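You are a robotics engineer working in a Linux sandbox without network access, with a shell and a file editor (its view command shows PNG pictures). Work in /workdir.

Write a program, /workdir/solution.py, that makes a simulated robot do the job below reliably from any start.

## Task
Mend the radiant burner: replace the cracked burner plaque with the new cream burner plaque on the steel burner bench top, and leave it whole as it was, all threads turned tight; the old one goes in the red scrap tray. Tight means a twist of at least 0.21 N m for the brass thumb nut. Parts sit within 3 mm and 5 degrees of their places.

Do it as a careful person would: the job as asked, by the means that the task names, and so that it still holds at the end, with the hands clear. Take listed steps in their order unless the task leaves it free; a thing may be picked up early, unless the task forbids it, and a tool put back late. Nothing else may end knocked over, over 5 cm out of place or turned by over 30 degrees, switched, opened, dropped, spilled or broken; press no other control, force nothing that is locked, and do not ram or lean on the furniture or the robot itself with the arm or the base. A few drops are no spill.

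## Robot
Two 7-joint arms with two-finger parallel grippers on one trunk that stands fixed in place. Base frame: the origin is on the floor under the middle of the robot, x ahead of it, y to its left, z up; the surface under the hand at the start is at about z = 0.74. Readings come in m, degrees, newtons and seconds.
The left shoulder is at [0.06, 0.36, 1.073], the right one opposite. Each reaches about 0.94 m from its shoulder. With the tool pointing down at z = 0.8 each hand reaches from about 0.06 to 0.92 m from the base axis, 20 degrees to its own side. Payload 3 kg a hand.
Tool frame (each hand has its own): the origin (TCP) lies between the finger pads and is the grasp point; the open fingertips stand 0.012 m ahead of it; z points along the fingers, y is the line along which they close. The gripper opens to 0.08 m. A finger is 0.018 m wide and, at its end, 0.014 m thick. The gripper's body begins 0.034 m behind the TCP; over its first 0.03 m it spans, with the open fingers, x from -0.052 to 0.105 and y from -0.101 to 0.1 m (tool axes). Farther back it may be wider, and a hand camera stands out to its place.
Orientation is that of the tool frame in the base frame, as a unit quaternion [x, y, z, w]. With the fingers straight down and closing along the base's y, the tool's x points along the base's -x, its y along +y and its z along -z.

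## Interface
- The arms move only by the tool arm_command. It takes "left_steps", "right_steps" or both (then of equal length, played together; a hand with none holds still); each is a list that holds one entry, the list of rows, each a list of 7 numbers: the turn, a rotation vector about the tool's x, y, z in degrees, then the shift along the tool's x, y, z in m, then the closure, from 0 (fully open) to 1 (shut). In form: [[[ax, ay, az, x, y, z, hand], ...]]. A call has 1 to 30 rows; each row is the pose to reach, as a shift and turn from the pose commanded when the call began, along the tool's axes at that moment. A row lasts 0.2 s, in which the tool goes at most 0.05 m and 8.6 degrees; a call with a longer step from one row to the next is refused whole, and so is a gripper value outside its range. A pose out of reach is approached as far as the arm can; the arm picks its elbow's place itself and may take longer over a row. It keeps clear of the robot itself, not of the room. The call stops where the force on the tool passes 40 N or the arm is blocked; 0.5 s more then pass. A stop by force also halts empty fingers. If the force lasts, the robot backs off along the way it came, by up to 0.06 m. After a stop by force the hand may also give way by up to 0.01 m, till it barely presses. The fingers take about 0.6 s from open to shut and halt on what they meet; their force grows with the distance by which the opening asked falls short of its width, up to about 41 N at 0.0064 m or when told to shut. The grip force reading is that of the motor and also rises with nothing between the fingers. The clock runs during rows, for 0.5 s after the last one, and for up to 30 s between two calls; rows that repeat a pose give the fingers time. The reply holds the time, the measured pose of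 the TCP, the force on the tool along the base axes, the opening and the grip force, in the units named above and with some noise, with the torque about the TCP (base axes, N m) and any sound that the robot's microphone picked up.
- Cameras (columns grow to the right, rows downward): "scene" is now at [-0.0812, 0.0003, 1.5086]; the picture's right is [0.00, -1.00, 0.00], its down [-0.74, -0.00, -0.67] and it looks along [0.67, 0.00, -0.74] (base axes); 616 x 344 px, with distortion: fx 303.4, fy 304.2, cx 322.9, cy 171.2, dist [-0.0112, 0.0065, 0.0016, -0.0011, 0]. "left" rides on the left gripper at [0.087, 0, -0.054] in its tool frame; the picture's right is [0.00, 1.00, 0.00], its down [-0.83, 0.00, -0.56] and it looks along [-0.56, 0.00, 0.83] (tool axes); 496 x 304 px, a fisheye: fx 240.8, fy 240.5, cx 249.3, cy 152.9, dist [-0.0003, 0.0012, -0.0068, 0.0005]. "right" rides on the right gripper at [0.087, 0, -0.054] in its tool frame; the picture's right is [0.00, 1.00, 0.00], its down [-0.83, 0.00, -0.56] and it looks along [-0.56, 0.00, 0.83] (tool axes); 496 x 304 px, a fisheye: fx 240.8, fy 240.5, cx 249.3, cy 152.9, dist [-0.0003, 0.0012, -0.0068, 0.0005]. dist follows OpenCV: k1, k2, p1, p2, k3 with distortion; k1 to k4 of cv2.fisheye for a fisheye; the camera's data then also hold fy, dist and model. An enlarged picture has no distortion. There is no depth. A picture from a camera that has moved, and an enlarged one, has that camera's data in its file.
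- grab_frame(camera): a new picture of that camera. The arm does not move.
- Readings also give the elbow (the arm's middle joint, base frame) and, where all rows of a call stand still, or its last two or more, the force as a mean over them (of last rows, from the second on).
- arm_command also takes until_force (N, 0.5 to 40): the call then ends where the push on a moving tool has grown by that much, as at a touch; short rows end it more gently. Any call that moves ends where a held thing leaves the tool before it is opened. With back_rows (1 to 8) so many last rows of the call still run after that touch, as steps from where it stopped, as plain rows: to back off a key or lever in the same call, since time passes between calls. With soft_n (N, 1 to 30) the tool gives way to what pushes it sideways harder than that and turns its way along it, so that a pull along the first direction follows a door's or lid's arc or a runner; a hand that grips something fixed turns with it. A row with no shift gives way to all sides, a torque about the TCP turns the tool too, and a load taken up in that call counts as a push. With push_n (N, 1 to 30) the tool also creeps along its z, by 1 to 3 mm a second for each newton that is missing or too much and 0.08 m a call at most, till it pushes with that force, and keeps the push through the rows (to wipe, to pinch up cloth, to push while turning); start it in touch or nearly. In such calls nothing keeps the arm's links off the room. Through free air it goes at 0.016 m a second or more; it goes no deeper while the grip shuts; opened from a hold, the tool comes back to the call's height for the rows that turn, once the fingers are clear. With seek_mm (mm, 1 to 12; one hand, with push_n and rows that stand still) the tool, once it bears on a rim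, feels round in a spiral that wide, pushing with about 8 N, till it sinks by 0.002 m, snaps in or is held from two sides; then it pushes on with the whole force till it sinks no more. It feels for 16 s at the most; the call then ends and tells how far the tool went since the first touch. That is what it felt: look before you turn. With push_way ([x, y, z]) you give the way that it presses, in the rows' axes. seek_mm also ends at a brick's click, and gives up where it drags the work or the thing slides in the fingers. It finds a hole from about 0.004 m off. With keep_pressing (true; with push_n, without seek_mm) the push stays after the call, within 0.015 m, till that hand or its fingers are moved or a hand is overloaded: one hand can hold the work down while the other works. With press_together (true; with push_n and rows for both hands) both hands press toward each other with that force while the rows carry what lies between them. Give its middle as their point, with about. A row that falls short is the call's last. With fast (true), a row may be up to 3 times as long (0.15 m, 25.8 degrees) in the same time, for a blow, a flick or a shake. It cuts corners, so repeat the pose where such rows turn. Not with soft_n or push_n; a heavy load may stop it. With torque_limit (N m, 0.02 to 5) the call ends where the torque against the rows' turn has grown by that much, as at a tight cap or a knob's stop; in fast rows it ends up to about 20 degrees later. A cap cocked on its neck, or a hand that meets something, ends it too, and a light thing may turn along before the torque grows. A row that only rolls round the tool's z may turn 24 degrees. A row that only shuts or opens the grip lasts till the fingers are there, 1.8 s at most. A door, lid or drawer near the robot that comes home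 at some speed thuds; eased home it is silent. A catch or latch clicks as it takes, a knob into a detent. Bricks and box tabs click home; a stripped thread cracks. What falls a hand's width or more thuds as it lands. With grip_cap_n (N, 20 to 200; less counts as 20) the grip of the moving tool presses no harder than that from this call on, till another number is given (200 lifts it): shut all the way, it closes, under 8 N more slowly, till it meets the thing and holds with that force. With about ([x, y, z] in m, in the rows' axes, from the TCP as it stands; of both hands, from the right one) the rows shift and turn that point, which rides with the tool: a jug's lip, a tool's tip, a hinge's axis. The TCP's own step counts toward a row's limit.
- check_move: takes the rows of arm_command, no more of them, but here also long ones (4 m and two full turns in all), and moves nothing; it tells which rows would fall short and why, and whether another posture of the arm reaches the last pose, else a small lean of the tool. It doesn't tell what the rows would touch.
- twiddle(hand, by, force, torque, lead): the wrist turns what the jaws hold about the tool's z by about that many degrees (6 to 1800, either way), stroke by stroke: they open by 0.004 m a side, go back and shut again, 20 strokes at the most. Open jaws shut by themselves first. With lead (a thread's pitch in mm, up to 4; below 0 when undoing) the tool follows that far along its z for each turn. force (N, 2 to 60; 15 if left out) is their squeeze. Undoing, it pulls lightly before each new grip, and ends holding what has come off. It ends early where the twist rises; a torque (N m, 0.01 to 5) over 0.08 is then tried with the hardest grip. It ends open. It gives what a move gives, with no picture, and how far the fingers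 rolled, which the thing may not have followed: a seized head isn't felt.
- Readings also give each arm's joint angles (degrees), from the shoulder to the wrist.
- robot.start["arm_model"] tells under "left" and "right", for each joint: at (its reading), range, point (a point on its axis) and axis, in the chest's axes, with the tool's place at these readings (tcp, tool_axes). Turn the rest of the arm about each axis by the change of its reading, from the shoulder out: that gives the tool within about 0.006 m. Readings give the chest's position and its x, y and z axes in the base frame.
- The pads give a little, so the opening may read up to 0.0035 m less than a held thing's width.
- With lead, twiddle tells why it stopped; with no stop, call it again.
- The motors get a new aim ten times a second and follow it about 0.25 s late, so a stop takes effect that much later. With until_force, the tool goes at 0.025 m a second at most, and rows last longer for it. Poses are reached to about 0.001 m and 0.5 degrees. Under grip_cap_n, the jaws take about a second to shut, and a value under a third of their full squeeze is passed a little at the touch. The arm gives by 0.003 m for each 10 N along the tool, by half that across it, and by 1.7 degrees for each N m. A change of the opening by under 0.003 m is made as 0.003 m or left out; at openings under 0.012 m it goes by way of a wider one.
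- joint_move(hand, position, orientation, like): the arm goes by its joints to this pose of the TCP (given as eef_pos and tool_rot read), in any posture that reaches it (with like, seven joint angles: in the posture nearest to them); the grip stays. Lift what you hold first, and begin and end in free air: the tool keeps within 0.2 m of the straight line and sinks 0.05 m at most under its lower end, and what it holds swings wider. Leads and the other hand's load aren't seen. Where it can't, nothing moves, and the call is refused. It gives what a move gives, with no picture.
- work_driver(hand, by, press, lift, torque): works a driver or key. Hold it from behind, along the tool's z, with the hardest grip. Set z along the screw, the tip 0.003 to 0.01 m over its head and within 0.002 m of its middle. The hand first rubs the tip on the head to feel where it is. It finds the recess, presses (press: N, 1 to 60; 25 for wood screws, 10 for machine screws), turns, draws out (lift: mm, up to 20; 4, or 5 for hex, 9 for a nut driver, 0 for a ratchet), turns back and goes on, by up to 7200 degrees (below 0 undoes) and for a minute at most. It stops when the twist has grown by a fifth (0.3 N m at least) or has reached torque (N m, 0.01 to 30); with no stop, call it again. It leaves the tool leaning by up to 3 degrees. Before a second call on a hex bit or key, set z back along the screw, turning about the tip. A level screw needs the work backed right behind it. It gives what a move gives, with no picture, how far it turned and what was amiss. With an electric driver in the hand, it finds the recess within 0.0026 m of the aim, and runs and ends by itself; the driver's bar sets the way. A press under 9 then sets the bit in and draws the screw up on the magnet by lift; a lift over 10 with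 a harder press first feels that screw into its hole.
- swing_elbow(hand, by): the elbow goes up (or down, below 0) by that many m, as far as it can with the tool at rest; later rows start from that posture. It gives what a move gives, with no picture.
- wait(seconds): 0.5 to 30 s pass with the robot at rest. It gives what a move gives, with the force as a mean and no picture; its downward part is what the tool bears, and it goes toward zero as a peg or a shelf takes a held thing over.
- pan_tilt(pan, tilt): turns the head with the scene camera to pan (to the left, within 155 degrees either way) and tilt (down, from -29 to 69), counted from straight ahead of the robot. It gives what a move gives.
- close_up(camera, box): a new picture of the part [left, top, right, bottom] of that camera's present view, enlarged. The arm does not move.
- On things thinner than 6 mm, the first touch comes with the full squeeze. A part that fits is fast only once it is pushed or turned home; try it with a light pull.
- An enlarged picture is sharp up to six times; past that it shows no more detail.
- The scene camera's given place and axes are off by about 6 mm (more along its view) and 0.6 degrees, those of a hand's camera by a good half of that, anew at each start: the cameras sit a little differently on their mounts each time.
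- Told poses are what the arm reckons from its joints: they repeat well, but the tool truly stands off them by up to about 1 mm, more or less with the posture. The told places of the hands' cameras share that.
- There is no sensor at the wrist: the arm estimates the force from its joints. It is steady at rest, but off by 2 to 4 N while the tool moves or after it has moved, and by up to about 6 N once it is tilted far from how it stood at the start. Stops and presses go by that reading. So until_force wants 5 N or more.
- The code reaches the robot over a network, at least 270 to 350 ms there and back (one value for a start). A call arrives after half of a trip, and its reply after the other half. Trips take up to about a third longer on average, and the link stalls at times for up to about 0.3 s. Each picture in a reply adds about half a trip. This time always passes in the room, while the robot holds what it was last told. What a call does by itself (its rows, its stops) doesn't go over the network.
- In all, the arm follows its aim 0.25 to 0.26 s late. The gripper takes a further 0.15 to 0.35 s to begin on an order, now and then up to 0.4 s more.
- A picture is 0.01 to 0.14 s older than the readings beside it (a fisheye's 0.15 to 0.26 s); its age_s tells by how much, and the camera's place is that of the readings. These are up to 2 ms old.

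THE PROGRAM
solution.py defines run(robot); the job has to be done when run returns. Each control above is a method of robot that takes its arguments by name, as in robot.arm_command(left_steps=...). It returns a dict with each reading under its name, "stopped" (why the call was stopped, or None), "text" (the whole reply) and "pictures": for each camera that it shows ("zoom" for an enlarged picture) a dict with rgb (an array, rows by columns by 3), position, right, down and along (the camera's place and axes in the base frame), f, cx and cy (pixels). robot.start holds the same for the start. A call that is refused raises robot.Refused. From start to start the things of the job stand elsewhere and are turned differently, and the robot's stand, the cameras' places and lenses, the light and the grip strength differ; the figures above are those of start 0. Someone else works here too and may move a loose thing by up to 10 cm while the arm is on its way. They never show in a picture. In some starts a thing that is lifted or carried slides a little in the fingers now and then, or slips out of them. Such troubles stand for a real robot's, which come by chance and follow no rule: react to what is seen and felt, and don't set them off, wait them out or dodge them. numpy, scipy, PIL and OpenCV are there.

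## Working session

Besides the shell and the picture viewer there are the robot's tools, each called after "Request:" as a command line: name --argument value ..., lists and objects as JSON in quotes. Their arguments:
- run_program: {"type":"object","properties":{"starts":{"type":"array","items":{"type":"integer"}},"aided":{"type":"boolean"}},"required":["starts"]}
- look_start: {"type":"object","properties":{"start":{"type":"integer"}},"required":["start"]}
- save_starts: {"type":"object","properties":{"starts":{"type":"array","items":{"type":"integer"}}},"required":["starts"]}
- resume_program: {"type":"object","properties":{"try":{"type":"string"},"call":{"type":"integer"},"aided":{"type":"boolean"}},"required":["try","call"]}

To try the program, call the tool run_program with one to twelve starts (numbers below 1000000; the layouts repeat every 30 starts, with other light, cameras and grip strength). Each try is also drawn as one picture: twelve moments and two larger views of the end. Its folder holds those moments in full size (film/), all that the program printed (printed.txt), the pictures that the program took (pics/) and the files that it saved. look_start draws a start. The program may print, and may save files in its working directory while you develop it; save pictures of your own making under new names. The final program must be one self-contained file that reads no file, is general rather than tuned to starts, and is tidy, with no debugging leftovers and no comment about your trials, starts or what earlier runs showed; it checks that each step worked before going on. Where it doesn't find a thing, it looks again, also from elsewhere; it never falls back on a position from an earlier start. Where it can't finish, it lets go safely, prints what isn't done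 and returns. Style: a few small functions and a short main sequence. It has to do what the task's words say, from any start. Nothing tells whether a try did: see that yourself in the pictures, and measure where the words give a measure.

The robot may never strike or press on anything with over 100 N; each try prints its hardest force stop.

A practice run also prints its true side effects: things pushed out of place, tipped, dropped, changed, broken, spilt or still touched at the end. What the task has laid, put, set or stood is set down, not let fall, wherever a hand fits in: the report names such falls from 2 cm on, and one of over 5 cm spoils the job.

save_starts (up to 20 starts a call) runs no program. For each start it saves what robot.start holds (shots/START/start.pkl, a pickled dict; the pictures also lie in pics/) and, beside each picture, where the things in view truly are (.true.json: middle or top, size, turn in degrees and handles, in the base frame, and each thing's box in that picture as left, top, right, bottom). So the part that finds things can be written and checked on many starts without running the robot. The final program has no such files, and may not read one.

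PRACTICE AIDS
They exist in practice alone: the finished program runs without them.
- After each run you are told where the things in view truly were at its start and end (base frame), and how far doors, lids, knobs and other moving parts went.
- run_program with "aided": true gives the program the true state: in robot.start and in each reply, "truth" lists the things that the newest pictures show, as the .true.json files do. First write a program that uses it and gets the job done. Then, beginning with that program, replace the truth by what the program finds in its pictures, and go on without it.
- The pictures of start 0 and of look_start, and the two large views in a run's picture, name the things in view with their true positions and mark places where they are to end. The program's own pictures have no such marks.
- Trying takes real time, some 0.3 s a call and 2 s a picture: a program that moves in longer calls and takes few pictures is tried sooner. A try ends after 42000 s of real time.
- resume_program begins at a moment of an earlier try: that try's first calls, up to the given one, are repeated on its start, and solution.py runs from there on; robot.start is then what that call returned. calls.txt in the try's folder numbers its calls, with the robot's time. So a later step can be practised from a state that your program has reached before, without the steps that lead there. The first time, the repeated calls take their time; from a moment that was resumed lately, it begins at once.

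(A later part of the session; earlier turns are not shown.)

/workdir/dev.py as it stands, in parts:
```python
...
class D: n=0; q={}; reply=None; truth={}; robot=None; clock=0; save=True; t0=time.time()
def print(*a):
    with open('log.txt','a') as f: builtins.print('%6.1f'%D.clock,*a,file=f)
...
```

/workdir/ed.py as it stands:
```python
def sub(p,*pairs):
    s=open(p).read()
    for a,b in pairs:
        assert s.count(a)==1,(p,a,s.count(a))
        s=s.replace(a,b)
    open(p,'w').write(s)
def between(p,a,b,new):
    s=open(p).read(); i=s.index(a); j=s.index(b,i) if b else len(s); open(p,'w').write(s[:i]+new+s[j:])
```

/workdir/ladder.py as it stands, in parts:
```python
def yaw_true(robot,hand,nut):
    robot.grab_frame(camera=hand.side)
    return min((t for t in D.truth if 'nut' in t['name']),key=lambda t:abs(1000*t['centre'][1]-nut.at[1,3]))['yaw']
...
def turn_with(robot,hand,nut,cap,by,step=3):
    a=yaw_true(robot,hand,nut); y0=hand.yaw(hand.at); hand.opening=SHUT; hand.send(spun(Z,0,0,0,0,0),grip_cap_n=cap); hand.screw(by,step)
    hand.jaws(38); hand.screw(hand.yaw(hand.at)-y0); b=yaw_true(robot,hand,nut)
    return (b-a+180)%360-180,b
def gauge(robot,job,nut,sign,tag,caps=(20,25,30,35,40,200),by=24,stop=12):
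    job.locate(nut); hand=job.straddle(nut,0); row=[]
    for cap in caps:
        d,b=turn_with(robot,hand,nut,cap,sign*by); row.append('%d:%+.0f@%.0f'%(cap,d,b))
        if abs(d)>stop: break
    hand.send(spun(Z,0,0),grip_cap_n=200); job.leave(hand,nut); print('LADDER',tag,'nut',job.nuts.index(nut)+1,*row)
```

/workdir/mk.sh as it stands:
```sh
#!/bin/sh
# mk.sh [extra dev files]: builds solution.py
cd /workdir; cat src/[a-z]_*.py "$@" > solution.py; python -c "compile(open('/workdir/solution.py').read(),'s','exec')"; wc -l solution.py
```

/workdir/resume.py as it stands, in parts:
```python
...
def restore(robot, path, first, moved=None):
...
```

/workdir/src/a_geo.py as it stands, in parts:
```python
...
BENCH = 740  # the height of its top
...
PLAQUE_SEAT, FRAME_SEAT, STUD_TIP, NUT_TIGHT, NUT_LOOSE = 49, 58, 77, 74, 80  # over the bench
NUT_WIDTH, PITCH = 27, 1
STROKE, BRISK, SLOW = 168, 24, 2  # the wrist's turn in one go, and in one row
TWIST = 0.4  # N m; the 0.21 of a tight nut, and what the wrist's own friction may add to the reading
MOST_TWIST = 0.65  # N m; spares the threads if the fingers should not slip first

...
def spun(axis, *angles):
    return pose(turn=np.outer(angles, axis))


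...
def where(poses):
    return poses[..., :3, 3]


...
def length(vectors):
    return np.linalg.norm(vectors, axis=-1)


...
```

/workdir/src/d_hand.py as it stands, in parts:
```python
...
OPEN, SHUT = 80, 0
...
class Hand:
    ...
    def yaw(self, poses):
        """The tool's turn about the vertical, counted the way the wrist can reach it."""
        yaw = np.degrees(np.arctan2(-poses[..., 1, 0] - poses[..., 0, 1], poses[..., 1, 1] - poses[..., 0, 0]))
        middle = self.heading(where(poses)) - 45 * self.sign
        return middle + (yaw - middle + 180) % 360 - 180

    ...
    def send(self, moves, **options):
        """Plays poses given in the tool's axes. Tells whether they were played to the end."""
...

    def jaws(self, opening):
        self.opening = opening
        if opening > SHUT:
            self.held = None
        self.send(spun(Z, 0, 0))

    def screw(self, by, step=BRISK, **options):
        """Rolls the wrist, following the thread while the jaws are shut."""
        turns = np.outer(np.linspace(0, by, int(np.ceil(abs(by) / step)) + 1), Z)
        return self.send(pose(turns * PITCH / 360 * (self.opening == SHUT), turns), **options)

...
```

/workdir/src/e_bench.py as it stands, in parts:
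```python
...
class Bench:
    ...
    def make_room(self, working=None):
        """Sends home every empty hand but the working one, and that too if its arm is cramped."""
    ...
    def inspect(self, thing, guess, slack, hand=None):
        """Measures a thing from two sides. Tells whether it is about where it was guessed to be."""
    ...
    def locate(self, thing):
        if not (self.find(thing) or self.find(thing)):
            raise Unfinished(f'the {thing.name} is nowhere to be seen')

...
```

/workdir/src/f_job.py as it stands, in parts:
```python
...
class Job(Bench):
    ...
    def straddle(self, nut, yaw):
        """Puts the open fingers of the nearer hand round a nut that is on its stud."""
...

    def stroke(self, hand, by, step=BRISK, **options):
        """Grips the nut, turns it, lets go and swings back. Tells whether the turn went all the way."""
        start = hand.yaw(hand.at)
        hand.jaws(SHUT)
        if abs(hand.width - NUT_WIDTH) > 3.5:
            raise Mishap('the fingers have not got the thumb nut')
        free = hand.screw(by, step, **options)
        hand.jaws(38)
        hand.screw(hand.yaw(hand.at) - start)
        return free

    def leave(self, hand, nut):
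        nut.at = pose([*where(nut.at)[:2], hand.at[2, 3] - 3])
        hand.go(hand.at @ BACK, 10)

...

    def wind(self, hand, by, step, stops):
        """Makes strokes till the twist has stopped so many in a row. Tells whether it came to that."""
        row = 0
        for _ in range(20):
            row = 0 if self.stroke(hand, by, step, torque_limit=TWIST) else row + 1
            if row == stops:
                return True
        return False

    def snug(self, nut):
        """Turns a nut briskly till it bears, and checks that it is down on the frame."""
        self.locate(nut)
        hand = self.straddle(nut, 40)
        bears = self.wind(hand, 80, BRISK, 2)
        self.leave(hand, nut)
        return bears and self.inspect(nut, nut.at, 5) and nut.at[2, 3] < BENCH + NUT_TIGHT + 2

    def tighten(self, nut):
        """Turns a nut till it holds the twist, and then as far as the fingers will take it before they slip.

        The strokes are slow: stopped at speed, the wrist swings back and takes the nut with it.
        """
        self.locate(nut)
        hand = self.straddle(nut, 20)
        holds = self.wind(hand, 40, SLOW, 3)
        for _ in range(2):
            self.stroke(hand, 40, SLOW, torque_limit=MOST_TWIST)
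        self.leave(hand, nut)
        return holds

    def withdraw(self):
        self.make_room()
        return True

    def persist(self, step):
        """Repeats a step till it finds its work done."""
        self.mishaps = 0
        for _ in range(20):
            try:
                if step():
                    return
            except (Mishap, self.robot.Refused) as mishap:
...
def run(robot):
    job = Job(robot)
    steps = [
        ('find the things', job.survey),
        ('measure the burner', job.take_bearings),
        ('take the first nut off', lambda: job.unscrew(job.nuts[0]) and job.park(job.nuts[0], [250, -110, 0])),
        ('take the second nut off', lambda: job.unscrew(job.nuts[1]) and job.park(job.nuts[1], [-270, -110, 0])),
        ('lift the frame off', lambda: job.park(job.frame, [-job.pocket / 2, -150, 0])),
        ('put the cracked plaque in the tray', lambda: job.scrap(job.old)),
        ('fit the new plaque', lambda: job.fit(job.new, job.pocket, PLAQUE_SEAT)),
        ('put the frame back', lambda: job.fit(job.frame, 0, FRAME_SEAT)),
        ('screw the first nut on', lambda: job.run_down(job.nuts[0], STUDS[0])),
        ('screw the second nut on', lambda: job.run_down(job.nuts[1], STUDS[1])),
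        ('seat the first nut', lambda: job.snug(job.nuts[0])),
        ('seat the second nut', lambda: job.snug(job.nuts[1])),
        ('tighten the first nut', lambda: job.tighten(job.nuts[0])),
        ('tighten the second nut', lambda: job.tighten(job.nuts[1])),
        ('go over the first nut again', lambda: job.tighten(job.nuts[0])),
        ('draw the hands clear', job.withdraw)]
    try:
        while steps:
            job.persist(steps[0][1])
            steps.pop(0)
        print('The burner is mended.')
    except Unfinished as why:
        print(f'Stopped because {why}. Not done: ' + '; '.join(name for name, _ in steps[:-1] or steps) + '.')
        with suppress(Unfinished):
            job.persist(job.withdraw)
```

```bash
cd /workdir && cat src/c_see.py; cat ed.py sm.py
```

```text
# ---------------------------------------------------------------- seeing

def camera_pose(picture):
    at = pose(1000 * np.array(picture['position']))
    at[:3, :3] = np.column_stack([picture[axis] for axis in ('right', 'down', 'along')])
    return at


def log_colour(picture):
    return np.log(picture['rgb'].astype(np.float32) + 10)


def bench_colour(picture):
    return np.median(log_colour(picture).reshape(-1, 3), axis=0)


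def blurred(image, sigma):
    return cv2.GaussianBlur(np.ascontiguousarray(image), (0, 0), sigma)


class View:
    """An enlarged picture with its edges, whose directions are kept as squared complex numbers."""

    def __init__(self, picture, grey, mount=np.eye(4)):
        self.told = camera_pose(picture)
        self.camera = self.told @ mount
        self.f, self.centre = picture['f'], complex(picture['cx'], picture['cy'])
        self.colour = blurred(log_colour(picture) - grey, 1)
        dx, dy = (cv2.Sobel(self.colour, -1, *order) for order in ((1, 0), (0, 1)))
        power = (dx * dx + dy * dy).sum(2)
        self.edges = ((dx + 1j * dy) ** 2).sum(2) / (cv2.dilate(power, np.ones((7, 7))) + 6 * np.median(power) + 1e-6)

    def pixels(self, points):
        p = (points - where(self.camera)) @ self.camera[:3, :3]
        return self.centre + self.f * (p[..., 0] + 1j * p[..., 1]) / np.maximum(p[..., 2], 1)

    def shows(self, px):
        height, width = self.edges.shape
        return (px.real > 0) & (px.imag > 0) & (px.real < width - 1) & (px.imag < height - 1)

    def read(self, image, px):
        height, width = self.edges.shape
        row, column = np.clip(px.imag + 0.5, 0, height - 1), np.clip(px.real + 0.5, 0, width - 1)
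        return image[row.astype(int), column.astype(int)]

    def scale(self, points):
        """Pixels to the millimetre at these points."""
        return self.f / np.maximum((points - where(self.camera)) @ self.camera[:3, 2], 30)

    def tint(self, weights, points):
        """A weighted sum of the log colour and its fine grain, averaged round each of the points."""
        mm, grey = self.scale(points.reshape(-1, 3)[:100]).mean(), self.colour.mean(2)
        grain = abs(blurred(grey, 0.5 * mm) - blurred(grey, 1.5 * mm))
        return self.read(blurred(np.dstack([self.colour, grain]) @ np.float32(weights), 3 * mm), self.pixels(points))

    def blank(self, things):
        """Forgets the edges in the parts of the picture that these things fill."""
        mask = np.zeros(self.edges.shape, np.uint8)
        for thing in things:
            px = self.pixels(place(thing.at, thing.shape.body))
            cv2.fillConvexPoly(mask, cv2.convexHull(np.int32(np.c_[px.real, px.imag])), 1)
        self.edges[cv2.dilate(mask, np.ones((5, 5))) > 0] = 0

    def project(self, edges, poses):
        """The pixels, unit normals and visibility of edge samples."""
        eye = where(inv(poses) @ self.camera)
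        a, b = (eye @ edges[:, k:k + 3].T > (edges[:, :3] * edges[:, k:k + 3]).sum(1) for k in (6, 9))
        px = self.pixels(place(poses, edges[:, :3]))
        normal = 1j * (self.pixels(place(poses, edges[:, :3] + edges[:, 3:6])) - px)
        seen = np.where(edges[:, 12] == SILHOUETTE, a ^ b, a | b) & self.shows(px)
        return px, normal / (abs(normal) + 1e-9) + 1e-9, seen

    def rough(self, edges, poses, blur):
        """For each of many poses: how well its samples lie on edges to within the blur, and how many show."""
        sigma = max(blur * self.scale(where(poses)).mean(), 1)
        soft, sums = 2 * sigma * (blurred(self.edges.real, sigma) + 1j * blurred(self.edges.imag, sigma)), []
        for some in np.array_split(poses, len(poses) // 300 + 1):
            px, normal, seen = self.project(edges, some)
            sums.append([(np.tanh((self.read(soft, px) * normal.conj() ** 2).real) * seen).sum(1), seen.sum(1)])
        return np.hstack(sums)

    def across(self, edges, at, reach):
        """The visible samples, their pixels and normals, and the edges on a short line across each of them."""
        px, normal, seen = self.project(edges, at)
        edges, px, normal = edges[seen], px[seen], normal[seen]
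        sigma = np.maximum(reach * self.scale(place(at, edges[:, :3])), 1.2)[:, None]
        span = np.ceil(2.5 * sigma.max(initial=1))
        steps = np.arange(-span, span + 1)
        found = self.read(self.edges, px[:, None] + np.outer(normal, steps)) / normal[:, None] ** 2
        return edges, px, normal, steps, found, np.exp(-0.5 * (steps / sigma) ** 2)

    def match(self, edges, at, reach):
        """The visible samples, their normals, the pixels of the edges within reach of them, and their weights."""
        seen, px, normal, steps, found, nearness = self.across(edges, at, reach)
        weight = np.maximum(found.real, 0) ** 3 * nearness
        total = weight.sum(1) + 1e-9
        return seen[:, :3], normal, px + normal * (weight @ steps) / total, np.minimum(total, 1)

    def support(self, edges, at):
        """The share of the samples that lie on an edge, among those of the direction or kind that does worst."""
        seen, _, normal, _, found, nearness = self.across(edges, at, 0.4)
        hits = np.clip(2 * ((found.real - abs(found.imag)) * nearness).max(1), 0, 1)
        directions = np.cos(np.angle(normal) - np.radians(range(0, 180, 15))[:, None]) ** 8
        share, telling = (directions @ hits / (directions.sum(1) + 3)).min(), hits[seen[:, 12] == TELLTALE]
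        return min(share, 0.9 * telling.mean()) if len(telling) else share


def refine(edges, views, start, play):
    """Pulls a pose onto the pictures' edges. Returns it with its support."""
    step = np.zeros(6)
    for reach in np.repeat([1.3, 0.8, 0.5, 0.4], 4):
        poses = nudged(start, (step + 0.01 * np.eye(7, 6, -1)) * play)
        errors, weights = [], []
        for view in views:
            points, normal, target, weight = view.match(edges, poses[0], reach)
            errors.append(((view.pixels(place(poses, points)) - target) / normal).real)
            weights.append(weight)
        error, weight = np.hstack(errors), np.hstack(weights)
        slope = (error[1:] - error[0]) / 0.01
        step -= np.linalg.solve(slope * weight @ slope.T + 10 * np.eye(6), slope * weight @ error[0] + 10 * step)
    at = nudged(start, step * play)
    return at, np.mean([view.support(edges, at) for view in views])


def better(fits):
    return max(fits, key=lambda fit: fit[1], default=(None, 0))


def tinted(shape, views, poses):
    """Those of the poses at which the pictures show the shape's tints."""
    for view, (weights, least) in product(views, shape.tints):
        if len(poses):
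            poses = poses[view.tint(weights, place(poses, np.array(shape.marks))).min(1) > least]
    return poses


def search(thing, views, seeds, play, blur=2):
    """The best fit of a thing that can be reached from the seed poses, and its support."""
    few = RANDOM.permutation(thing.edges)[:120]

    def score(poses, blur):
        total, count = sum(view.rough(few, poses.reshape(-1, 4, 4), blur) for view in views)
        return (total / np.maximum(count, 0.15 * len(few) * len(views))).reshape(poses.shape[:-2])

    seeds = tinted(thing.shape, views, seeds)[:150000]
    if len(seeds):
        seeds = seeds[np.argsort(-score(seeds, blur))[:60]]
        for share in (1, 1, 0.7, 0.7, 0.5, 0.35):
            steps = RANDOM.normal(size=(len(seeds), 30, 6)) * np.linspace(0, 1.5, 30)[:, None]
            trials = nudged(seeds[:, None], steps * play * share)
            scores = score(trials, blur * share)
            seeds = trials[np.arange(len(seeds)), scores.argmax(1)][np.argsort(-scores.max(1))]
    return better(refine(thing.edges, views, seed, play) for seed in tinted(thing.shape, views, seeds)[:6])


def measure(thing, views, guess, slack):
    """The best fit of a thing near a guess, and its support. A level fit wins unless it is clearly worse."""
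    small = thing.radius < 30

    def best(seeds, tilt):
        play = thing.play(1.5, 1.5, tilt)
        return better(search(thing, views, seeds @ side, play, 1.2 if small else 2) for side in thing.shape.sides)

    level = best(scatter(levelled(guess), thing.play(slack, 3, 0), 8000), 0)
    free = best(scatter(guess, thing.play(slack, 3, 1.5), 8000), 1.5)
    if small and 0 < max(level[1], free[1]) < 1.4 * thing.shape.sure:
        seeds = scatter(levelled(guess), [4, 4, 3, 0, 0, 180], 20000)
        free = better([free] + [best(seeds @ tipped, 1) for tipped in spun(Y, 35, 62, 90)])
    return level[0] if level[1] > max(free[1] - 0.06, 0) else free[0], max(level[1], free[1])


class Relief:
    """The height of whatever stands on the bench, in cells of 2 mm, widened by a margin."""

    def __init__(self, things, margin):
        self.top = np.full((700, 1000), BENCH, np.float32)
        for thing in things:
            points = place(thing.at, thing.shape.body)
            np.maximum.at(self.top, self.cells(points), np.float32(points[:, 2]))
        self.top = cv2.dilate(self.top, cv2.getStructuringElement(cv2.MORPH_ELLIPSE, (margin // 2 * 2 + 1,) * 2))

    @staticmethod
    def cells(points):
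        x, y = np.clip(points[..., 0] / 2, 0, 699), np.clip(points[..., 1] / 2 + 500, 0, 999)
        return x.astype(int), y.astype(int)

    def rise(self, poses, points):
        """How far each pose has to be raised for the points to clear everything."""
        placed = (place(some, points) for some in np.array_split(poses, len(poses) // 200 + 1))
        return np.hstack([(self.top[self.cells(p)] - p[..., 2]).max(1) for p in placed])

    def lay(self, poses, points):
        """The poses, raised or lowered till the points just rest on something."""
        return raised(poses, self.rise(poses, points))


def sub(p,*pairs):
    s=open(p).read()
    for a,b in pairs:
        assert s.count(a)==1,(p,a,s.count(a))
        s=s.replace(a,b)
    open(p,'w').write(s)
def between(p,a,b,new):
    s=open(p).read(); i=s.index(a); j=s.index(b,i) if b else len(s); open(p,'w').write(s[:i]+new+s[j:])
import sys,glob,re,collections
for d in sorted(glob.glob('/workdir/runs/%s_*'%sys.argv[1]),key=lambda d:int(d.split('start')[1])):
    try: L=open(d+'/log.txt').read().split('\n')
    except: continue
    ev=[]
    for l in L:
        t=l[:7].strip().split('.')[0]
        if 'Trying' in l: ev.append(t+':'+l.split('again: ')[1].replace('the ','').replace('slipped out of fingers.','SLIP')[:46])
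        elif 'PUT False' in l: ev.append(t+':putfail')
        elif 'Error' in l or 'Stopped' in l or 'mended' in l: ev.append(t+':'+l[7:110])
        elif 'DRAG' in l: ev.append('drag')
        elif 'limit at' in l: ev.append(t+':FORCE')
        elif 'seek_' in l: ev.append('seek')
    out=[]
    for e in ev:
        k=e.split(':',1)[-1]
        if out and out[-1][1]==k: out[-1][2]+=1
        else: out.append([e,k,1])
    print(d.split('start')[1],'|',' ; '.join(e+('*%d'%n if n>1 else '') for e,k,n in out)[:int(sys.argv[2]) if len(sys.argv)>2 else 500])
```

```bash
cd /workdir && cp -r src src_037 && python - <<'E'
from ed import *
sub('src/a_geo.py',("STROKE, BRISK, SLOW = 168, 24, 2  # the wrist's turn in one go, and in one row\n",
"STROKE, BRISK, SLOW = 168, 24, 2  # the wrist's turn in one go, and in one row\nLIGHT, HARD = 20, 200  # N; the limits set to the grip\n"))
sub('src/d_hand.py',("    def jaws(self, opening):","    def jaws(self, opening, squeeze=HARD):"),
("        self.send(spun(Z, 0, 0))\n","        self.send(spun(Z, *[0] * (2 if squeeze == HARD else 5)), grip_cap_n=squeeze)\n"))
sub('src/f_job.py',("    def stroke(self, hand, by, step=BRISK, **options):","    def stroke(self, hand, by, step=BRISK, squeeze=HARD, **options):"),
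("        start = hand.yaw(hand.at)\n        hand.jaws(SHUT)\n","        start = hand.yaw(hand.at)\n        hand.jaws(SHUT, squeeze)\n"))
between('src/f_job.py',"    def wind(self","    def withdraw(self",'''    def snug(self, nut):
        """Turns a nut with a light grip, which slips once it bears, and checks that it is down on the frame."""
        self.locate(nut)
        hand = self.straddle(nut, STROKE / 2)
        for _ in range(max(2, int((nut.at[2, 3] - BENCH - NUT_TIGHT + 2) / PITCH * 360 / STROKE))):
            self.stroke(hand, STROKE, squeeze=LIGHT)
        self.leave(hand, nut)
        return self.inspect(nut, nut.at, 5) and nut.at[2, 3] < BENCH + NUT_TIGHT + 1.5

    def ease(self, nut):
        """Turns a nut back by a stroke, so that the frame lies flat while the other nut comes down on it."""
        hand = self.straddle(nut, -STROKE / 2)
        self.stroke(hand, -STROKE)
        self.leave(hand, nut)
        return True

    def tighten(self, nut):
        """Turns a nut till it holds the twist three times running, and then till the hardest grip slips on it.

        The strokes are slow: stopped at speed, the wrist swings back and takes the nut with it.
        """
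        self.locate(nut)
        hand, held = self.straddle(nut, 20), 0
        for _ in range(12):
            if held < 3:
                held = 0 if self.stroke(hand, 40, SLOW, torque_limit=TWIST) else held + 1
        for _ in range(2):
            self.stroke(hand, 40, SLOW, torque_limit=MOST_TWIST)
        self.leave(hand, nut)
        return held == 3

''')
between('src/f_job.py',"        ('seat the first nut'","        ('draw the hands clear'",'''        ('try the first nut on the frame', lambda: job.snug(job.nuts[0]) and job.ease(job.nuts[0])),
        ('seat the second nut', lambda: job.snug(job.nuts[1])),
        ('seat the first nut', lambda: job.snug(job.nuts[0])),
        ('tighten the second nut', lambda: job.tighten(job.nuts[1])),
        ('tighten the first nut', lambda: job.tighten(job.nuts[0])),
        ('go over the second nut again', lambda: job.tighten(job.nuts[1])),
''')
E
cat > trace.py <<'E'


TR=[]
_stroke=Job.stroke
def stroke(s,hand,by,step=BRISK,squeeze=HARD,**o):
    r=_stroke(s,hand,by,step,squeeze,**o)
    if D.trace:
        nut=min(s.nuts,key=lambda n:length(where(n.at)-where(hand.at)))
        TR.append('%s%s%.0f'%('l' if squeeze==LIGHT else 'b' if step==BRISK else 's' if o.get('torque_limit')==TWIST else 'S','+' if r else '!',yaw_true(s.robot,hand,nut)))
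    return r
Job.stroke=stroke; D.trace=False
def traced(name):
    f=getattr(Job,name)
    def g(s,nut):
        D.trace=True
        try: r=f(s,nut)
        finally: D.trace=False; print('LADDER',name,s.nuts.index(nut)+1,*TR); TR.clear()
        return r
    setattr(Job,name,g)
for _n in ('snug','ease','tighten'): traced(_n)
E
cat > exp5.py <<'E'
def _run(robot):
    job=restore(robot,'/workdir/runs/029_start124/s076.pkl',0); a,b=job.nuts
    for st in (lambda:job.snug(a) and job.ease(a),lambda:job.snug(b),lambda:job.snug(a),lambda:job.tighten(b),lambda:job.tighten(a),lambda:job.tighten(b)): job.persist(st)
    gauge(robot,job,b,-1,'undo'); gauge(robot,job,a,-1,'undo')
    job.make_room()
E
./mk.sh dev.py resume.py ladder.py trace.py exp5.py
```

```text
1235 solution.py
```

Request:
resume_program --try "029_start124" --call 763 --aided true

```text
start 124: the program ran to its end; ended at 2360 s after 388 calls; force stops 0; side effects: none; picture: runs/038_start124/film.png
truly, at the start (base frame, m): cream burner plaque middle [0.725, 0.284, 0.789], turned -90.0 degrees; cream burner plaque middle [0.725, 0.19, 0.789], turned -90.0 degrees; cream burner plaque middle [0.59, 0.064, 0.749], turned 172.0 degrees; plaque clamp frame middle [0.725, 0.19, 0.813], turned -90.0 degrees; brass thumb nut middle [0.725, 0.352, 0.811], turned -90.0 degrees; brass thumb nut middle [0.725, 0.028, 0.811], turned -90.0 degrees; cracked burner plaque middle [0.725, 0.096, 0.789], turned -90.0 degrees; red scrap tray top [0.754, -0.077, 0.744], turned 12.0 degrees; red scrap tray middle [0.754, -0.077, 0.756], turned 12.0 degrees; radiant burner body middle [0.725, 0.226, 0.778], turned -90.0 degrees
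truly, at the end (base frame, m): cream burner plaque middle [0.726, 0.284, 0.789], turned -91.0 degrees; cream burner plaque middle [0.724, 0.189, 0.789], turned -91.0 degrees; cream burner plaque middle [0.722, 0.095, 0.789], turned 90.0 degrees; plaque clamp frame middle [0.724, 0.191, 0.813], turned -91.0 degrees; brass thumb nut middle [0.727, 0.352, 0.811], turned -25.0 degrees; brass thumb nut middle [0.722, 0.028, 0.811], turned -171.0 degrees; cracked burner plaque middle [0.755, -0.077, 0.753], turned -88.0 degrees; red scrap tray top [0.754, -0.077, 0.744], turned 12.0 degrees
```

```bash
cd /workdir && grep -h "LADDER\|Trying\|Error" runs/038*/log.txt
```

```text
1739.7 LADDER snug 1 l+36 l+-126 l+145 l+140 l+139
1769.1 LADDER ease 1 b+-52
1846.1 LADDER snug 2 l+-146 l+51 l+-15 l+-17
1931.3 LADDER snug 1 l+-135 l+-143 l+-147 l+-149
2041.3 LADDER tighten 2 s!-17 s+-22 s!-22 s!-22 s+-24 s!-24 s!-24 s!-24 S!-26 S!-26
2114.3 LADDER tighten 1 s!-149 s!-151 s!-158 S!-175 S!-175
2179.6 LADDER tighten 2 s!-26 s!-26 s!-26 S!-27 S+-29
2263.8 LADDER undo nut 2 20:+1@-28 25:+0@-28 30:+0@-28 35:+1@-27 40:+1@-26 200:+1@-25
2349.1 LADDER undo nut 1 20:+0@-175 25:+0@-175 30:+1@-174 35:+0@-174 40:+1@-173 200:+2@-171
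```

```bash
cd /workdir && python - <<'E'
from ed import *
sub('ladder.py',("grip_cap_n=cap); hand.screw(by,step)","grip_cap_n=cap); D.ff=D.reply[hand.side+'_finger_force']; hand.screw(by,step)"),
("row.append('%d:%+.0f@%.0f'%(cap,d,b))","row.append('%.0fN:%+.0f'%(D.ff,d))"),
("print('LADDER',tag,'nut',job.nuts.index(nut)+1,*row)","print('LADDER',tag,'nut',job.nuts.index(nut)+1,hand.side,*row)"))
E
cat > exp6.py <<'E'
_full=_run
def _run(robot):
    _full(robot); job=D.job; a,b=job.nuts
    gauge(robot,job,b,-1,'undo',caps=(20,26,32,200)); gauge(robot,job,a,-1,'undo',caps=(20,26,32,200)); job.make_room()
E
./mk.sh dev.py ladder.py trace.py exp6.py
```

```text
1209 solution.py
```

Request:
run_program --starts '[140,141,142,143,144,145,146,147,148,149]' --aided true

```text
start 140: the program ran to its end; ended at 2684 s after 1275 calls; force stops 0; side effects: none; picture: runs/039_start140/film.png
truly, at the start (base frame, m): cream burner plaque middle [0.625, 0.234, 0.789], turned -90.0 degrees; cream burner plaque middle [0.625, 0.14, 0.789], turned -90.0 degrees; cream burner plaque middle [0.374, -0.034, 0.749], turned -148.0 degrees; plaque clamp frame middle [0.625, 0.14, 0.813], turned -90.0 degrees; brass thumb nut middle [0.625, 0.302, 0.811], turned -90.0 degrees; brass thumb nut middle [0.625, -0.022, 0.811], turned -90.0 degrees; cracked burner plaque middle [0.625, 0.046, 0.789], turned -90.0 degrees; red scrap tray top [0.617, -0.144, 0.744], turned -81.0 degrees; red scrap tray middle [0.617, -0.144, 0.756], turned -81.0 degrees; radiant burner body middle [0.625, 0.176, 0.778], turned -90.0 degrees
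truly, at the end (base frame, m): cream burner plaque middle [0.626, 0.232, 0.789], turned -90.0 degrees; cream burner plaque middle [0.626, 0.138, 0.789], turned -90.0 degrees; cream burner plaque middle [0.627, 0.045, 0.789], turned -90.0 degrees; plaque clamp frame middle [0.626, 0.138, 0.813], turned -90.0 degrees; brass thumb nut middle [0.626, 0.3, 0.811], turned -154.0 degrees; brass thumb nut middle [0.627, -0.024, 0.811], turned -143.0 degrees; cracked burner plaque middle [0.617, -0.144, 0.753], turned -161.0 degrees; red scrap tray top [0.617, -0.144, 0.744], turned -81.0 degrees
 the thumb nut.
2519.2 The burner is mended.

start 141: the program ran to its end; ended at 2284 s after 1111 calls; force stops 0; side effects: none; picture: runs/039_start141/film.png
truly, at the start (base frame, m): cream burner plaque middle [0.725, 0.134, 0.789], turned -90.0 degrees; cream burner plaque middle [0.725, 0.04, 0.789], turned -90.0 degrees; cream burner plaque middle [0.471, -0.155, 0.749], turned -71.0 degrees; plaque clamp frame middle [0.725, 0.04, 0.813], turned -90.0 degrees; brass thumb nut middle [0.725, 0.202, 0.811], turned -90.0 degrees; brass thumb nut middle [0.725, -0.122, 0.811], turned -90.0 degrees; cracked burner plaque middle [0.725, -0.054, 0.789], turned -90.0 degrees; red scrap tray top [0.767, -0.318, 0.744], turned -78.0 degrees; radiant burner body middle [0.725, 0.076, 0.778], turned -90.0 degrees; red scrap tray middle [0.767, -0.318, 0.756], turned -78.0 degrees
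truly, at the end (base frame, m): cream burner plaque middle [0.721, 0.133, 0.789], turned -91.0 degrees; cream burner plaque middle [0.719, 0.039, 0.789], turned -91.0 degrees; cream burner plaque middle [0.718, -0.055, 0.789], turned -91.0 degrees; plaque clamp frame middle [0.719, 0.039, 0.813], turned -91.0 degrees; brass thumb nut middle [0.722, 0.201, 0.811], turned 165.0 degrees; brass thumb nut middle [0.717, -0.123, 0.811], turned 26.0 degrees; cracked burner plaque middle [0.767, -0.318, 0.753], turned -158.0 degrees; red scrap tray top [0.767, -0.318, 0.744], turned -78.0 degrees
2133.2 The burner is mended.

start 142: the program ran to its end; ended at 2347 s after 1134 calls; force stops 0; side effects: none; picture: runs/039_start142/film.png
truly, at the start (base frame, m): cream burner plaque middle [0.625, 0.084, 0.789], turned -90.0 degrees; cream burner plaque middle [0.625, -0.01, 0.789], turned -90.0 degrees; cream burner plaque middle [0.661, -0.327, 0.749], turned -68.0 degrees; plaque clamp frame middle [0.625, -0.01, 0.813], turned -90.0 degrees; brass thumb nut middle [0.625, 0.152, 0.811], turned -90.0 degrees; brass thumb nut middle [0.625, -0.172, 0.811], turned -90.0 degrees; cracked burner plaque middle [0.625, -0.104, 0.789], turned -90.0 degrees; red scrap tray top [0.426, -0.128, 0.744], turned 37.0 degrees; red scrap tray middle [0.426, -0.128, 0.756], turned 37.0 degrees; radiant burner body middle [0.625, 0.026, 0.778], turned -90.0 degrees; leaflet middle [0.873, -0.113, 0.873], turned -94.0 degrees
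truly, at the end (base frame, m): cream burner plaque middle [0.625, 0.082, 0.789], turned -90.0 degrees; cream burner plaque middle [0.624, -0.012, 0.789], turned -90.0 degrees; cream burner plaque middle [0.624, -0.105, 0.789], turned 90.0 degrees; plaque clamp frame middle [0.624, -0.012, 0.813], turned -90.0 degrees; brass thumb nut middle [0.625, 0.15, 0.811], turned -133.0 degrees; brass thumb nut middle [0.624, -0.174, 0.811], turned -130.0 degrees; cracked burner plaque middle [0.426, -0.128, 0.753], turned -63.0 degrees; red scrap tray top [0.426, -0.128, 0.744], turned 37.0 degrees; red scrap tray middle [0.426, -0.128, 0.756], turned 37.0 degrees
2209.1 The burner is mended.

start 143: the program ran to its end; ended at 2519 s after 1165 calls; force stops 0; side effects: none; picture: runs/039_start143/film.png
truly, at the start (base frame, m): cream burner plaque middle [0.625, 0.184, 0.789], turned -90.0 degrees; cream burner plaque middle [0.625, 0.09, 0.789], turned -90.0 degrees; cream burner plaque middle [0.518, 0.165, 0.749], turned 107.0 degrees; plaque clamp frame middle [0.625, 0.09, 0.813], turned -90.0 degrees; brass thumb nut middle [0.625, 0.252, 0.811], turned -90.0 degrees; brass thumb nut middle [0.625, -0.072, 0.811], turned -90.0 degrees; cracked burner plaque middle [0.625, -0.004, 0.789], turned -90.0 degrees; red scrap tray top [0.685, -0.209, 0.744], turned -109.0 degrees; red scrap tray middle [0.685, -0.209, 0.756], turned -109.0 degrees; radiant burner body middle [0.625, 0.126, 0.778], turned -90.0 degrees
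truly, at the end (base frame, m): cream burner plaque middle [0.624, 0.185, 0.789], turned -90.0 degrees; cream burner plaque middle [0.624, 0.091, 0.789], turned -90.0 degrees; cream burner plaque middle [0.623, -0.003, 0.789], turned 90.0 degrees; plaque clamp frame middle [0.623, 0.092, 0.813], turned -90.0 degrees; brass thumb nut middle [0.625, 0.253, 0.811], turned -130.0 degrees; brass thumb nut middle [0.623, -0.071, 0.811], turned -144.0 degrees; cracked burner plaque middle [0.686, -0.209, 0.753], turned 172.0 degrees; red scrap tray top [0.685, -0.209, 0.744], turned -109.0 degrees
2359.7 The burner is mended.

start 144: the program ran to its end; ended at 2534 s after 1231 calls; force stops 0; side effects: none; picture: runs/039_start144/film.png
truly, at the start (base frame, m): cream burner plaque middle [0.625, 0.184, 0.789], turned -90.0 degrees; cream burner plaque middle [0.625, 0.09, 0.789], turned -90.0 degrees; cream burner plaque middle [0.498, 0.004, 0.749], turned -53.0 degrees; plaque clamp frame middle [0.625, 0.09, 0.813], turned -90.0 degrees; brass thumb nut middle [0.625, 0.252, 0.811], turned -90.0 degrees; brass thumb nut middle [0.625, -0.072, 0.811], turned -90.0 degrees; cracked burner plaque middle [0.625, -0.004, 0.789], turned -90.0 degrees; red scrap tray top [0.596, -0.202, 0.744], turned -87.0 degrees; radiant burner body middle [0.625, 0.126, 0.778], turned -90.0 degrees; red scrap tray middle [0.596, -0.202, 0.756], turned -87.0 degrees; leaflet middle [0.821, 0.04, 0.873], turned -86.0 degrees
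truly, at the end (base frame, m): cream burner plaque middle [0.624, 0.183, 0.789], turned -90.0 degrees; cream burner plaque middle [0.626, 0.089, 0.789], turned -90.0 degrees; cream burner plaque middle [0.626, -0.006, 0.789], turned -90.0 degrees; plaque clamp frame middle [0.624, 0.089, 0.813], turned -90.0 degrees; brass thumb nut middle [0.624, 0.251, 0.811], turned 167.0 degrees; brass thumb nut middle [0.626, -0.073, 0.811], turned 35.0 degrees; cracked burner plaque middle [0.596, -0.202, 0.753], turned -167.0 degrees; red scrap tray top [0.596, -0.202, 0.744], turned -87.0 degrees; red scrap tray middle [0.596, -0.202, 0.756], turned -87.0 degrees
of the fingers.
2373.9 The burner is mended.

start 145: the program ran to its end; ended at 2467 s after 1201 calls; force stops 0; side effects: none; picture: runs/039_start145/film.png
truly, at the start (base frame, m): cream burner plaque middle [0.625, 0.234, 0.789], turned -90.0 degrees; cream burner plaque middle [0.625, 0.14, 0.789], turned -90.0 degrees; cream burner plaque middle [0.46, -0.077, 0.749], turned 166.0 degrees; plaque clamp frame middle [0.625, 0.14, 0.813], turned -90.0 degrees; brass thumb nut middle [0.625, 0.302, 0.811], turned -90.0 degrees; brass thumb nut middle [0.625, -0.022, 0.811], turned -90.0 degrees; cracked burner plaque middle [0.625, 0.046, 0.789], turned -90.0 degrees; red scrap tray top [0.631, -0.168, 0.744], turned -45.0 degrees; red scrap tray middle [0.631, -0.168, 0.756], turned -45.0 degrees; radiant burner body middle [0.625, 0.176, 0.778], turned -90.0 degrees; leaflet middle [0.846, 0.009, 0.873], turned -89.0 degrees
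truly, at the end (base frame, m): cream burner plaque middle [0.621, 0.23, 0.789], turned -91.0 degrees; cream burner plaque middle [0.619, 0.136, 0.789], turned -91.0 degrees; cream burner plaque middle [0.618, 0.041, 0.789], turned 89.0 degrees; plaque clamp frame middle [0.62, 0.136, 0.813], turned -91.0 degrees; brass thumb nut middle [0.622, 0.298, 0.811], turned 152.0 degrees; brass thumb nut middle [0.617, -0.026, 0.811], turned -142.0 degrees; cracked burner plaque middle [0.632, -0.167, 0.753], turned -125.0 degrees; red scrap tray top [0.631, -0.168, 0.744], turned -45.0 degrees
2304.6 The burner is mended.

start 146: the program ran to its end; ended at 2656 s after 1314 calls; force stops 0; side effects: none; picture: runs/039_start146/film.png
truly, at the start (base frame, m): cream burner plaque middle [0.675, 0.184, 0.789], turned -90.0 degrees; cream burner plaque middle [0.675, 0.09, 0.789], turned -90.0 degrees; cream burner plaque middle [0.43, -0.12, 0.749], turned 47.0 degrees; plaque clamp frame middle [0.675, 0.09, 0.813], turned -90.0 degrees; brass thumb nut middle [0.675, 0.252, 0.811], turned -90.0 degrees; brass thumb nut middle [0.675, -0.072, 0.811], turned -90.0 degrees; cracked burner plaque middle [0.675, -0.004, 0.789], turned -90.0 degrees; red scrap tray top [0.802, -0.227, 0.744], turned -75.0 degrees; radiant burner body middle [0.675, 0.126, 0.778], turned -90.0 degrees; leaflet middle [0.925, 0.209, 0.873], turned -85.0 degrees; red scrap tray middle [0.802, -0.227, 0.756], turned -75.0 degrees
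truly, at the end (base frame, m): cream burner plaque middle [0.673, 0.186, 0.789], turned -90.0 degrees; cream burner plaque middle [0.673, 0.092, 0.789], turned -90.0 degrees; cream burner plaque middle [0.673, -0.002, 0.789], turned 90.0 degrees; plaque clamp frame middle [0.673, 0.091, 0.813], turned -90.0 degrees; brass thumb nut middle [0.673, 0.254, 0.811], turned -3.0 degrees; brass thumb nut middle [0.672, -0.07, 0.811], turned -178.0 degrees; cracked burner plaque middle [0.804, -0.226, 0.753], turned -155.0 degrees; red scrap tray top [0.802, -0.227, 0.744], turned -75.0 degrees
of the fingers.
2495.6 The burner is mended.

start 147: the program ran to its end; ended at 2296 s after 1120 calls; force stops 0; side effects: none; picture: runs/039_start147/film.png
truly, at the start (base frame, m): cream burner plaque middle [0.725, 0.084, 0.789], turned -90.0 degrees; cream burner plaque middle [0.725, -0.01, 0.789], turned -90.0 degrees; cream burner plaque middle [0.508, -0.012, 0.749], turned 132.0 degrees; plaque clamp frame middle [0.725, -0.01, 0.813], turned -90.0 degrees; brass thumb nut middle [0.725, 0.152, 0.811], turned -90.0 degrees; brass thumb nut middle [0.725, -0.172, 0.811], turned -90.0 degrees; cracked burner plaque middle [0.725, -0.104, 0.789], turned -90.0 degrees; red scrap tray top [0.737, -0.356, 0.744], turned 162.0 degrees; radiant burner body middle [0.725, 0.026, 0.778], turned -90.0 degrees; red scrap tray middle [0.737, -0.356, 0.756], turned 162.0 degrees
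truly, at the end (base frame, m): cream burner plaque middle [0.723, 0.082, 0.789], turned -91.0 degrees; cream burner plaque middle [0.722, -0.012, 0.789], turned -91.0 degrees; cream burner plaque middle [0.722, -0.106, 0.789], turned -91.0 degrees; plaque clamp frame middle [0.723, -0.011, 0.813], turned -91.0 degrees; brass thumb nut middle [0.724, 0.15, 0.811], turned -161.0 degrees; brass thumb nut middle [0.721, -0.174, 0.811], turned -158.0 degrees; cracked burner plaque middle [0.737, -0.356, 0.753], turned -98.0 degrees; red scrap tray top [0.737, -0.356, 0.744], turned 162.0 degrees; red scrap tray middle [0.737, -0.356, 0.756], turned 162.0 degrees
2131.5 The burner is mended.

start 148: the program ran to its end; ended at 2795 s after 1281 calls; force stops 0; side effects: none; picture: runs/039_start148/film.png
truly, at the start (base frame, m): cream burner plaque middle [0.625, 0.184, 0.789], turned -90.0 degrees; cream burner plaque middle [0.625, 0.09, 0.789], turned -90.0 degrees; cream burner plaque middle [0.482, 0.007, 0.749], turned -146.0 degrees; plaque clamp frame middle [0.625, 0.09, 0.813], turned -90.0 degrees; brass thumb nut middle [0.625, 0.252, 0.811], turned -90.0 degrees; brass thumb nut middle [0.625, -0.072, 0.811], turned -90.0 degrees; cracked burner plaque middle [0.625, -0.004, 0.789], turned -90.0 degrees; red scrap tray top [0.6, -0.212, 0.744], turned -7.0 degrees; red scrap tray middle [0.6, -0.212, 0.756], turned -7.0 degrees; radiant burner body middle [0.625, 0.126, 0.778], turned -90.0 degrees; leaflet middle [0.867, 0.177, 0.873], turned -100.0 degrees
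truly, at the end (base frame, m): cream burner plaque middle [0.621, 0.183, 0.789], turned -92.0 degrees; cream burner plaque middle [0.62, 0.089, 0.789], turned -91.0 degrees; cream burner plaque middle [0.617, -0.005, 0.789], turned -91.0 degrees; plaque clamp frame middle [0.619, 0.088, 0.813], turned -91.0 degrees; brass thumb nut middle [0.623, 0.25, 0.811], turned 25.0 degrees; brass thumb nut middle [0.616, -0.073, 0.811], turned -145.0 degrees; cracked burner plaque middle [0.601, -0.213, 0.753], turned -87.0 degrees; red scrap tray top [0.6, -0.212, 0.744], turned -7.0 degrees; red scrap tray middle [0.6, -0.212, 0.756], turned -7.0 degrees
2646.2 The burner is mended.

start 149: the program ran to its end; ended at 2258 s after 1086 calls; force stops 0; side effects: none; picture: runs/039_start149/film.png
truly, at the start (base frame, m): cream burner plaque middle [0.625, 0.284, 0.789], turned -90.0 degrees; cream burner plaque middle [0.625, 0.19, 0.789], turned -90.0 degrees; cream burner plaque middle [0.482, -0.019, 0.749], turned -20.0 degrees; plaque clamp frame middle [0.625, 0.19, 0.813], turned -90.0 degrees; brass thumb nut middle [0.625, 0.352, 0.811], turned -90.0 degrees; brass thumb nut middle [0.625, 0.028, 0.811], turned -90.0 degrees; cracked burner plaque middle [0.625, 0.096, 0.789], turned -90.0 degrees; red scrap tray top [0.743, -0.135, 0.744], turned -113.0 degrees; red scrap tray middle [0.743, -0.135, 0.756], turned -113.0 degrees; radiant burner body middle [0.625, 0.226, 0.778], turned -90.0 degrees; leaflet middle [0.798, 0.302, 0.873], turned -91.0 degrees
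truly, at the end (base frame, m): cream burner plaque middle [0.622, 0.282, 0.789], turned -90.0 degrees; cream burner plaque middle [0.622, 0.188, 0.789], turned -90.0 degrees; cream burner plaque middle [0.621, 0.094, 0.789], turned -90.0 degrees; plaque clamp frame middle [0.622, 0.188, 0.813], turned -90.0 degrees; brass thumb nut middle [0.622, 0.35, 0.811], turned 1.0 degrees; brass thumb nut middle [0.621, 0.026, 0.811], turned 35.0 degrees; cracked burner plaque middle [0.745, -0.136, 0.753], turned 167.0 degrees; red scrap tray top [0.743, -0.135, 0.744], turned -113.0 degrees; radiant burner body middle [0.622, 0.224, 0.778], turned -90.0 degrees; leaflet middle [0.798, 0.302, 0.873], turned -91.0 degrees
2113.8 The burner is mended.
```

```bash
cd /workdir && python sm.py 039 300; for d in runs/039_*; do echo $d; grep -h "LADDER" $d/log.txt | cut -c15-; done
```

```text
140 | 1539:thumb nut SLIP ; drag ; 1618:there was no way to take hold of thumb nut. ; 2519:The burner is mended.
141 | 2133:The burner is mended.
142 | seek ; 2209:The burner is mended.
143 | seek ; 2359:The burner is mended.
144 | 926:frame SLIP ; 2373:The burner is mended.
145 | 2304:The burner is mended.
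146 | 766:thumb nut SLIP ; 2495:The burner is mended.
147 | 2131:The burner is mended.
148 | seek ; 2646:The burner is mended.
149 | 2113:The burner is mended.
runs/039_start140
snug 1 l+66 l+-99 l+166 l+164 l+162
ease 1 b+-30
snug 2 l+86 l+-75 l+-148 l+-150 l+-153 l+-154
snug 1 l+-119 l+-120 l+-121 l+-122
tighten 2 s!-154 s!-154 s!-154 S!-154 S+-156
tighten 1 s!-126 s!-126 s!-128 S+-146 S!-146
tighten 2 s!-156 s!-156 s!-156 S!-156 S!-157
undo nut 2 left 18N:+1 25N:+0 27N:+1 44N:+1
undo nut 1 right 21N:+0 25N:+1 27N:+0 44N:+2
runs/039_start141
snug 1 l+71 l+-6 l+-9 l+-14 l+-17
ease 1 b+149
snug 2 l+-113 l+173 l+171 l+169
snug 1 l+60 l+57 l+53 l+52
tighten 2 s!169 s!169 s!169 S+167 S!166
tighten 1 s!49 s!45 s!25 S+16 S+15
tighten 2 s!166 s!166 s!166 S+164 S+163
undo nut 2 left 17N:+0 26N:+1 26N:+0 44N:+1
undo nut 1 right 17N:+0 26N:+0 27N:+1 44N:+10
runs/039_start142
snug 1 l+-112 l+166 l+162 l+160
ease 1 b+-32
snug 2 l+-101 l+-150 l+-149 l+-149 l+-149 l+-149
snug 1 l+-140 l+-151 l+-154 l+-159
tighten 2 s!-150 s!-150 s!-149 S+-150 S!-150
tighten 1 s!-159 s!-159 s!-159 S!-160 S!-160
tighten 2 s!-150 s!-150 s!-150 S+-150 S+-150
undo nut 2 left 17N:+1 21N:+0 35N:+16
undo nut 1 right 18N:+0 21N:+1 35N:+5 35N:+24
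runs/039_start143
snug 1 l+64 l+-104 l+-180 l+178 l+175 l+174
ease 1 b+-24
snug 2 l+-111 l+-159 l+-159 l+-159 l+-159
snug 1 l+-126 l+-137 l+-141 l+-146
tighten 2 s!-159 s!-159 s!-159 S+-160 S+-160
tighten 1 s!-148 s!-149 s!-150 S+-165 S+-166
tighten 2 s!-159 s!-159 s!-159 S+-160 S!-160
undo nut 2 left 17N:+1 21N:+0 35N:+6 35N:+23
undo nut 1 right 18N:+0 21N:+1 35N:+21
runs/039_start144
snug 1 l+91 l+13 l+10 l+7
ease 1 b+175
snug 2 l+-109 l+178 l+169 l+168
snug 1 l+79 l+76 l+72 l+69
tighten 2 s!168 s!168 s!168 S+166 S!165
tighten 1 s+54 s!54 s!55 s!55 S+35 S+33
tighten 2 s!165 s!165 s!165 S!165 S!165
undo nut 2 left 17N:+0 23N:+0 28N:+1 49N:+0
undo nut 1 right 16N:+0 24N:+1 28N:+0 49N:+1
runs/039_start145
snug 1 l+-110 l+176 l+174 l+173 l+173
ease 1 b+-20
snug 2 l+-122 l+167 l+165 l+163 l+163 l+162
snug 1 l+-114 l+-119 l+-124 l+-131
tighten 2 s!161 s!161 s!161 S!160 S+159
tighten 1 s!-139 s!-139 s!-145 S+-151 S!-151
tighten 2 s!159 s!158 s+157 s!157 s+156 s+154 s+153 s!153 s!153 s!153 S+151 S+149
undo nut 2 left 21N:+1 24N:+0 28N:+1 42N:+1
undo nut 1 right 20N:+0 24N:+1 29N:+0 42N:+8
runs/039_start146
snug 1 l+45 l+-124 l+156 l+155 l+151 l+149
ease 1 b+-56
snug 2 l+40 l+-8 l+-7 l+-7 l+-7 l+-8
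snug 2 l+-7 l+-7 l+-8
snug 1 l+-150 l+-156 l+-158 l+-160
tighten 2 s!-8 s!-8 s!-8 S+-8 S+-8
tighten 1 s+-174 s!-174 s+-176 s!-177 s+-179 s!-179 s!-179 s!-179 S+179 S!178
tighten 2 s!-8 s!-8 s!-8 S+-8 S!-8
undo nut 2 left 18N:+1 23N:+0 30N:+1 37N:+3
undo nut 1 right 18N:+1 22N:+0 29N:+1 37N:+2
runs/039_start147
snug 1 l+-115 l+178 l+176 l+171 l+168
ease 1 b+-35
snug 2 l+-117 l+-164 l+-164 l+-165 l+-165
snug 1 l+-139 l+-142 l+-142 l+-144
tighten 2 s!-165 s!-165 s!-165 S!-165 S!-165
tighten 1 s!-147 s!-147 s!-153 S+-162 S+-164
tighten 2 s!-165 s!-165 s!-165 S+-165 S!-165
undo nut 2 left 20N:+1 23N:+0 32N:+1 41N:+2
undo nut 1 right 20N:+1 24N:+0 32N:+1 41N:+4
runs/039_start148
snug 1 l+28 l+-131 l+175 l+172 l+167 l+162
ease 1 b+-29
snug 2 l+70 l+13 l+13 l+13
snug 1 l+-144 l+-151 l+-154 l+-156
tighten 2 s!13 s!13 s!13 S+13 S+13
tighten 1 s!-165 s!-165 s!-166 S+-168 S+-169
tighten 2 s!13 s!12 s!12 S+12 S+12
undo nut 2 left 18N:+1 22N:+0 30N:+1 37N:+11
undo nut 1 right 18N:+0 22N:+1 29N:+23
runs/039_start149
snug 1 l+63 l+-12 l+-16 l+-24 l+-27
ease 1 b+128
snug 2 l+80 l+16 l+9 l+7
snug 1 l+45 l+40 l+36 l+14
tighten 2 s!5 s!5 s!5 S+3 S!1
tighten 1 s!14 s!14 s!14 S+13 S+11
tighten 2 s!1 s!2 s!2 S+0 S+-1
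undo nut 2 left 19N:+0 24N:+0 30N:+1 38N:+1
undo nut 1 left 18N:+0 23N:+1 30N:+0 38N:+23
```

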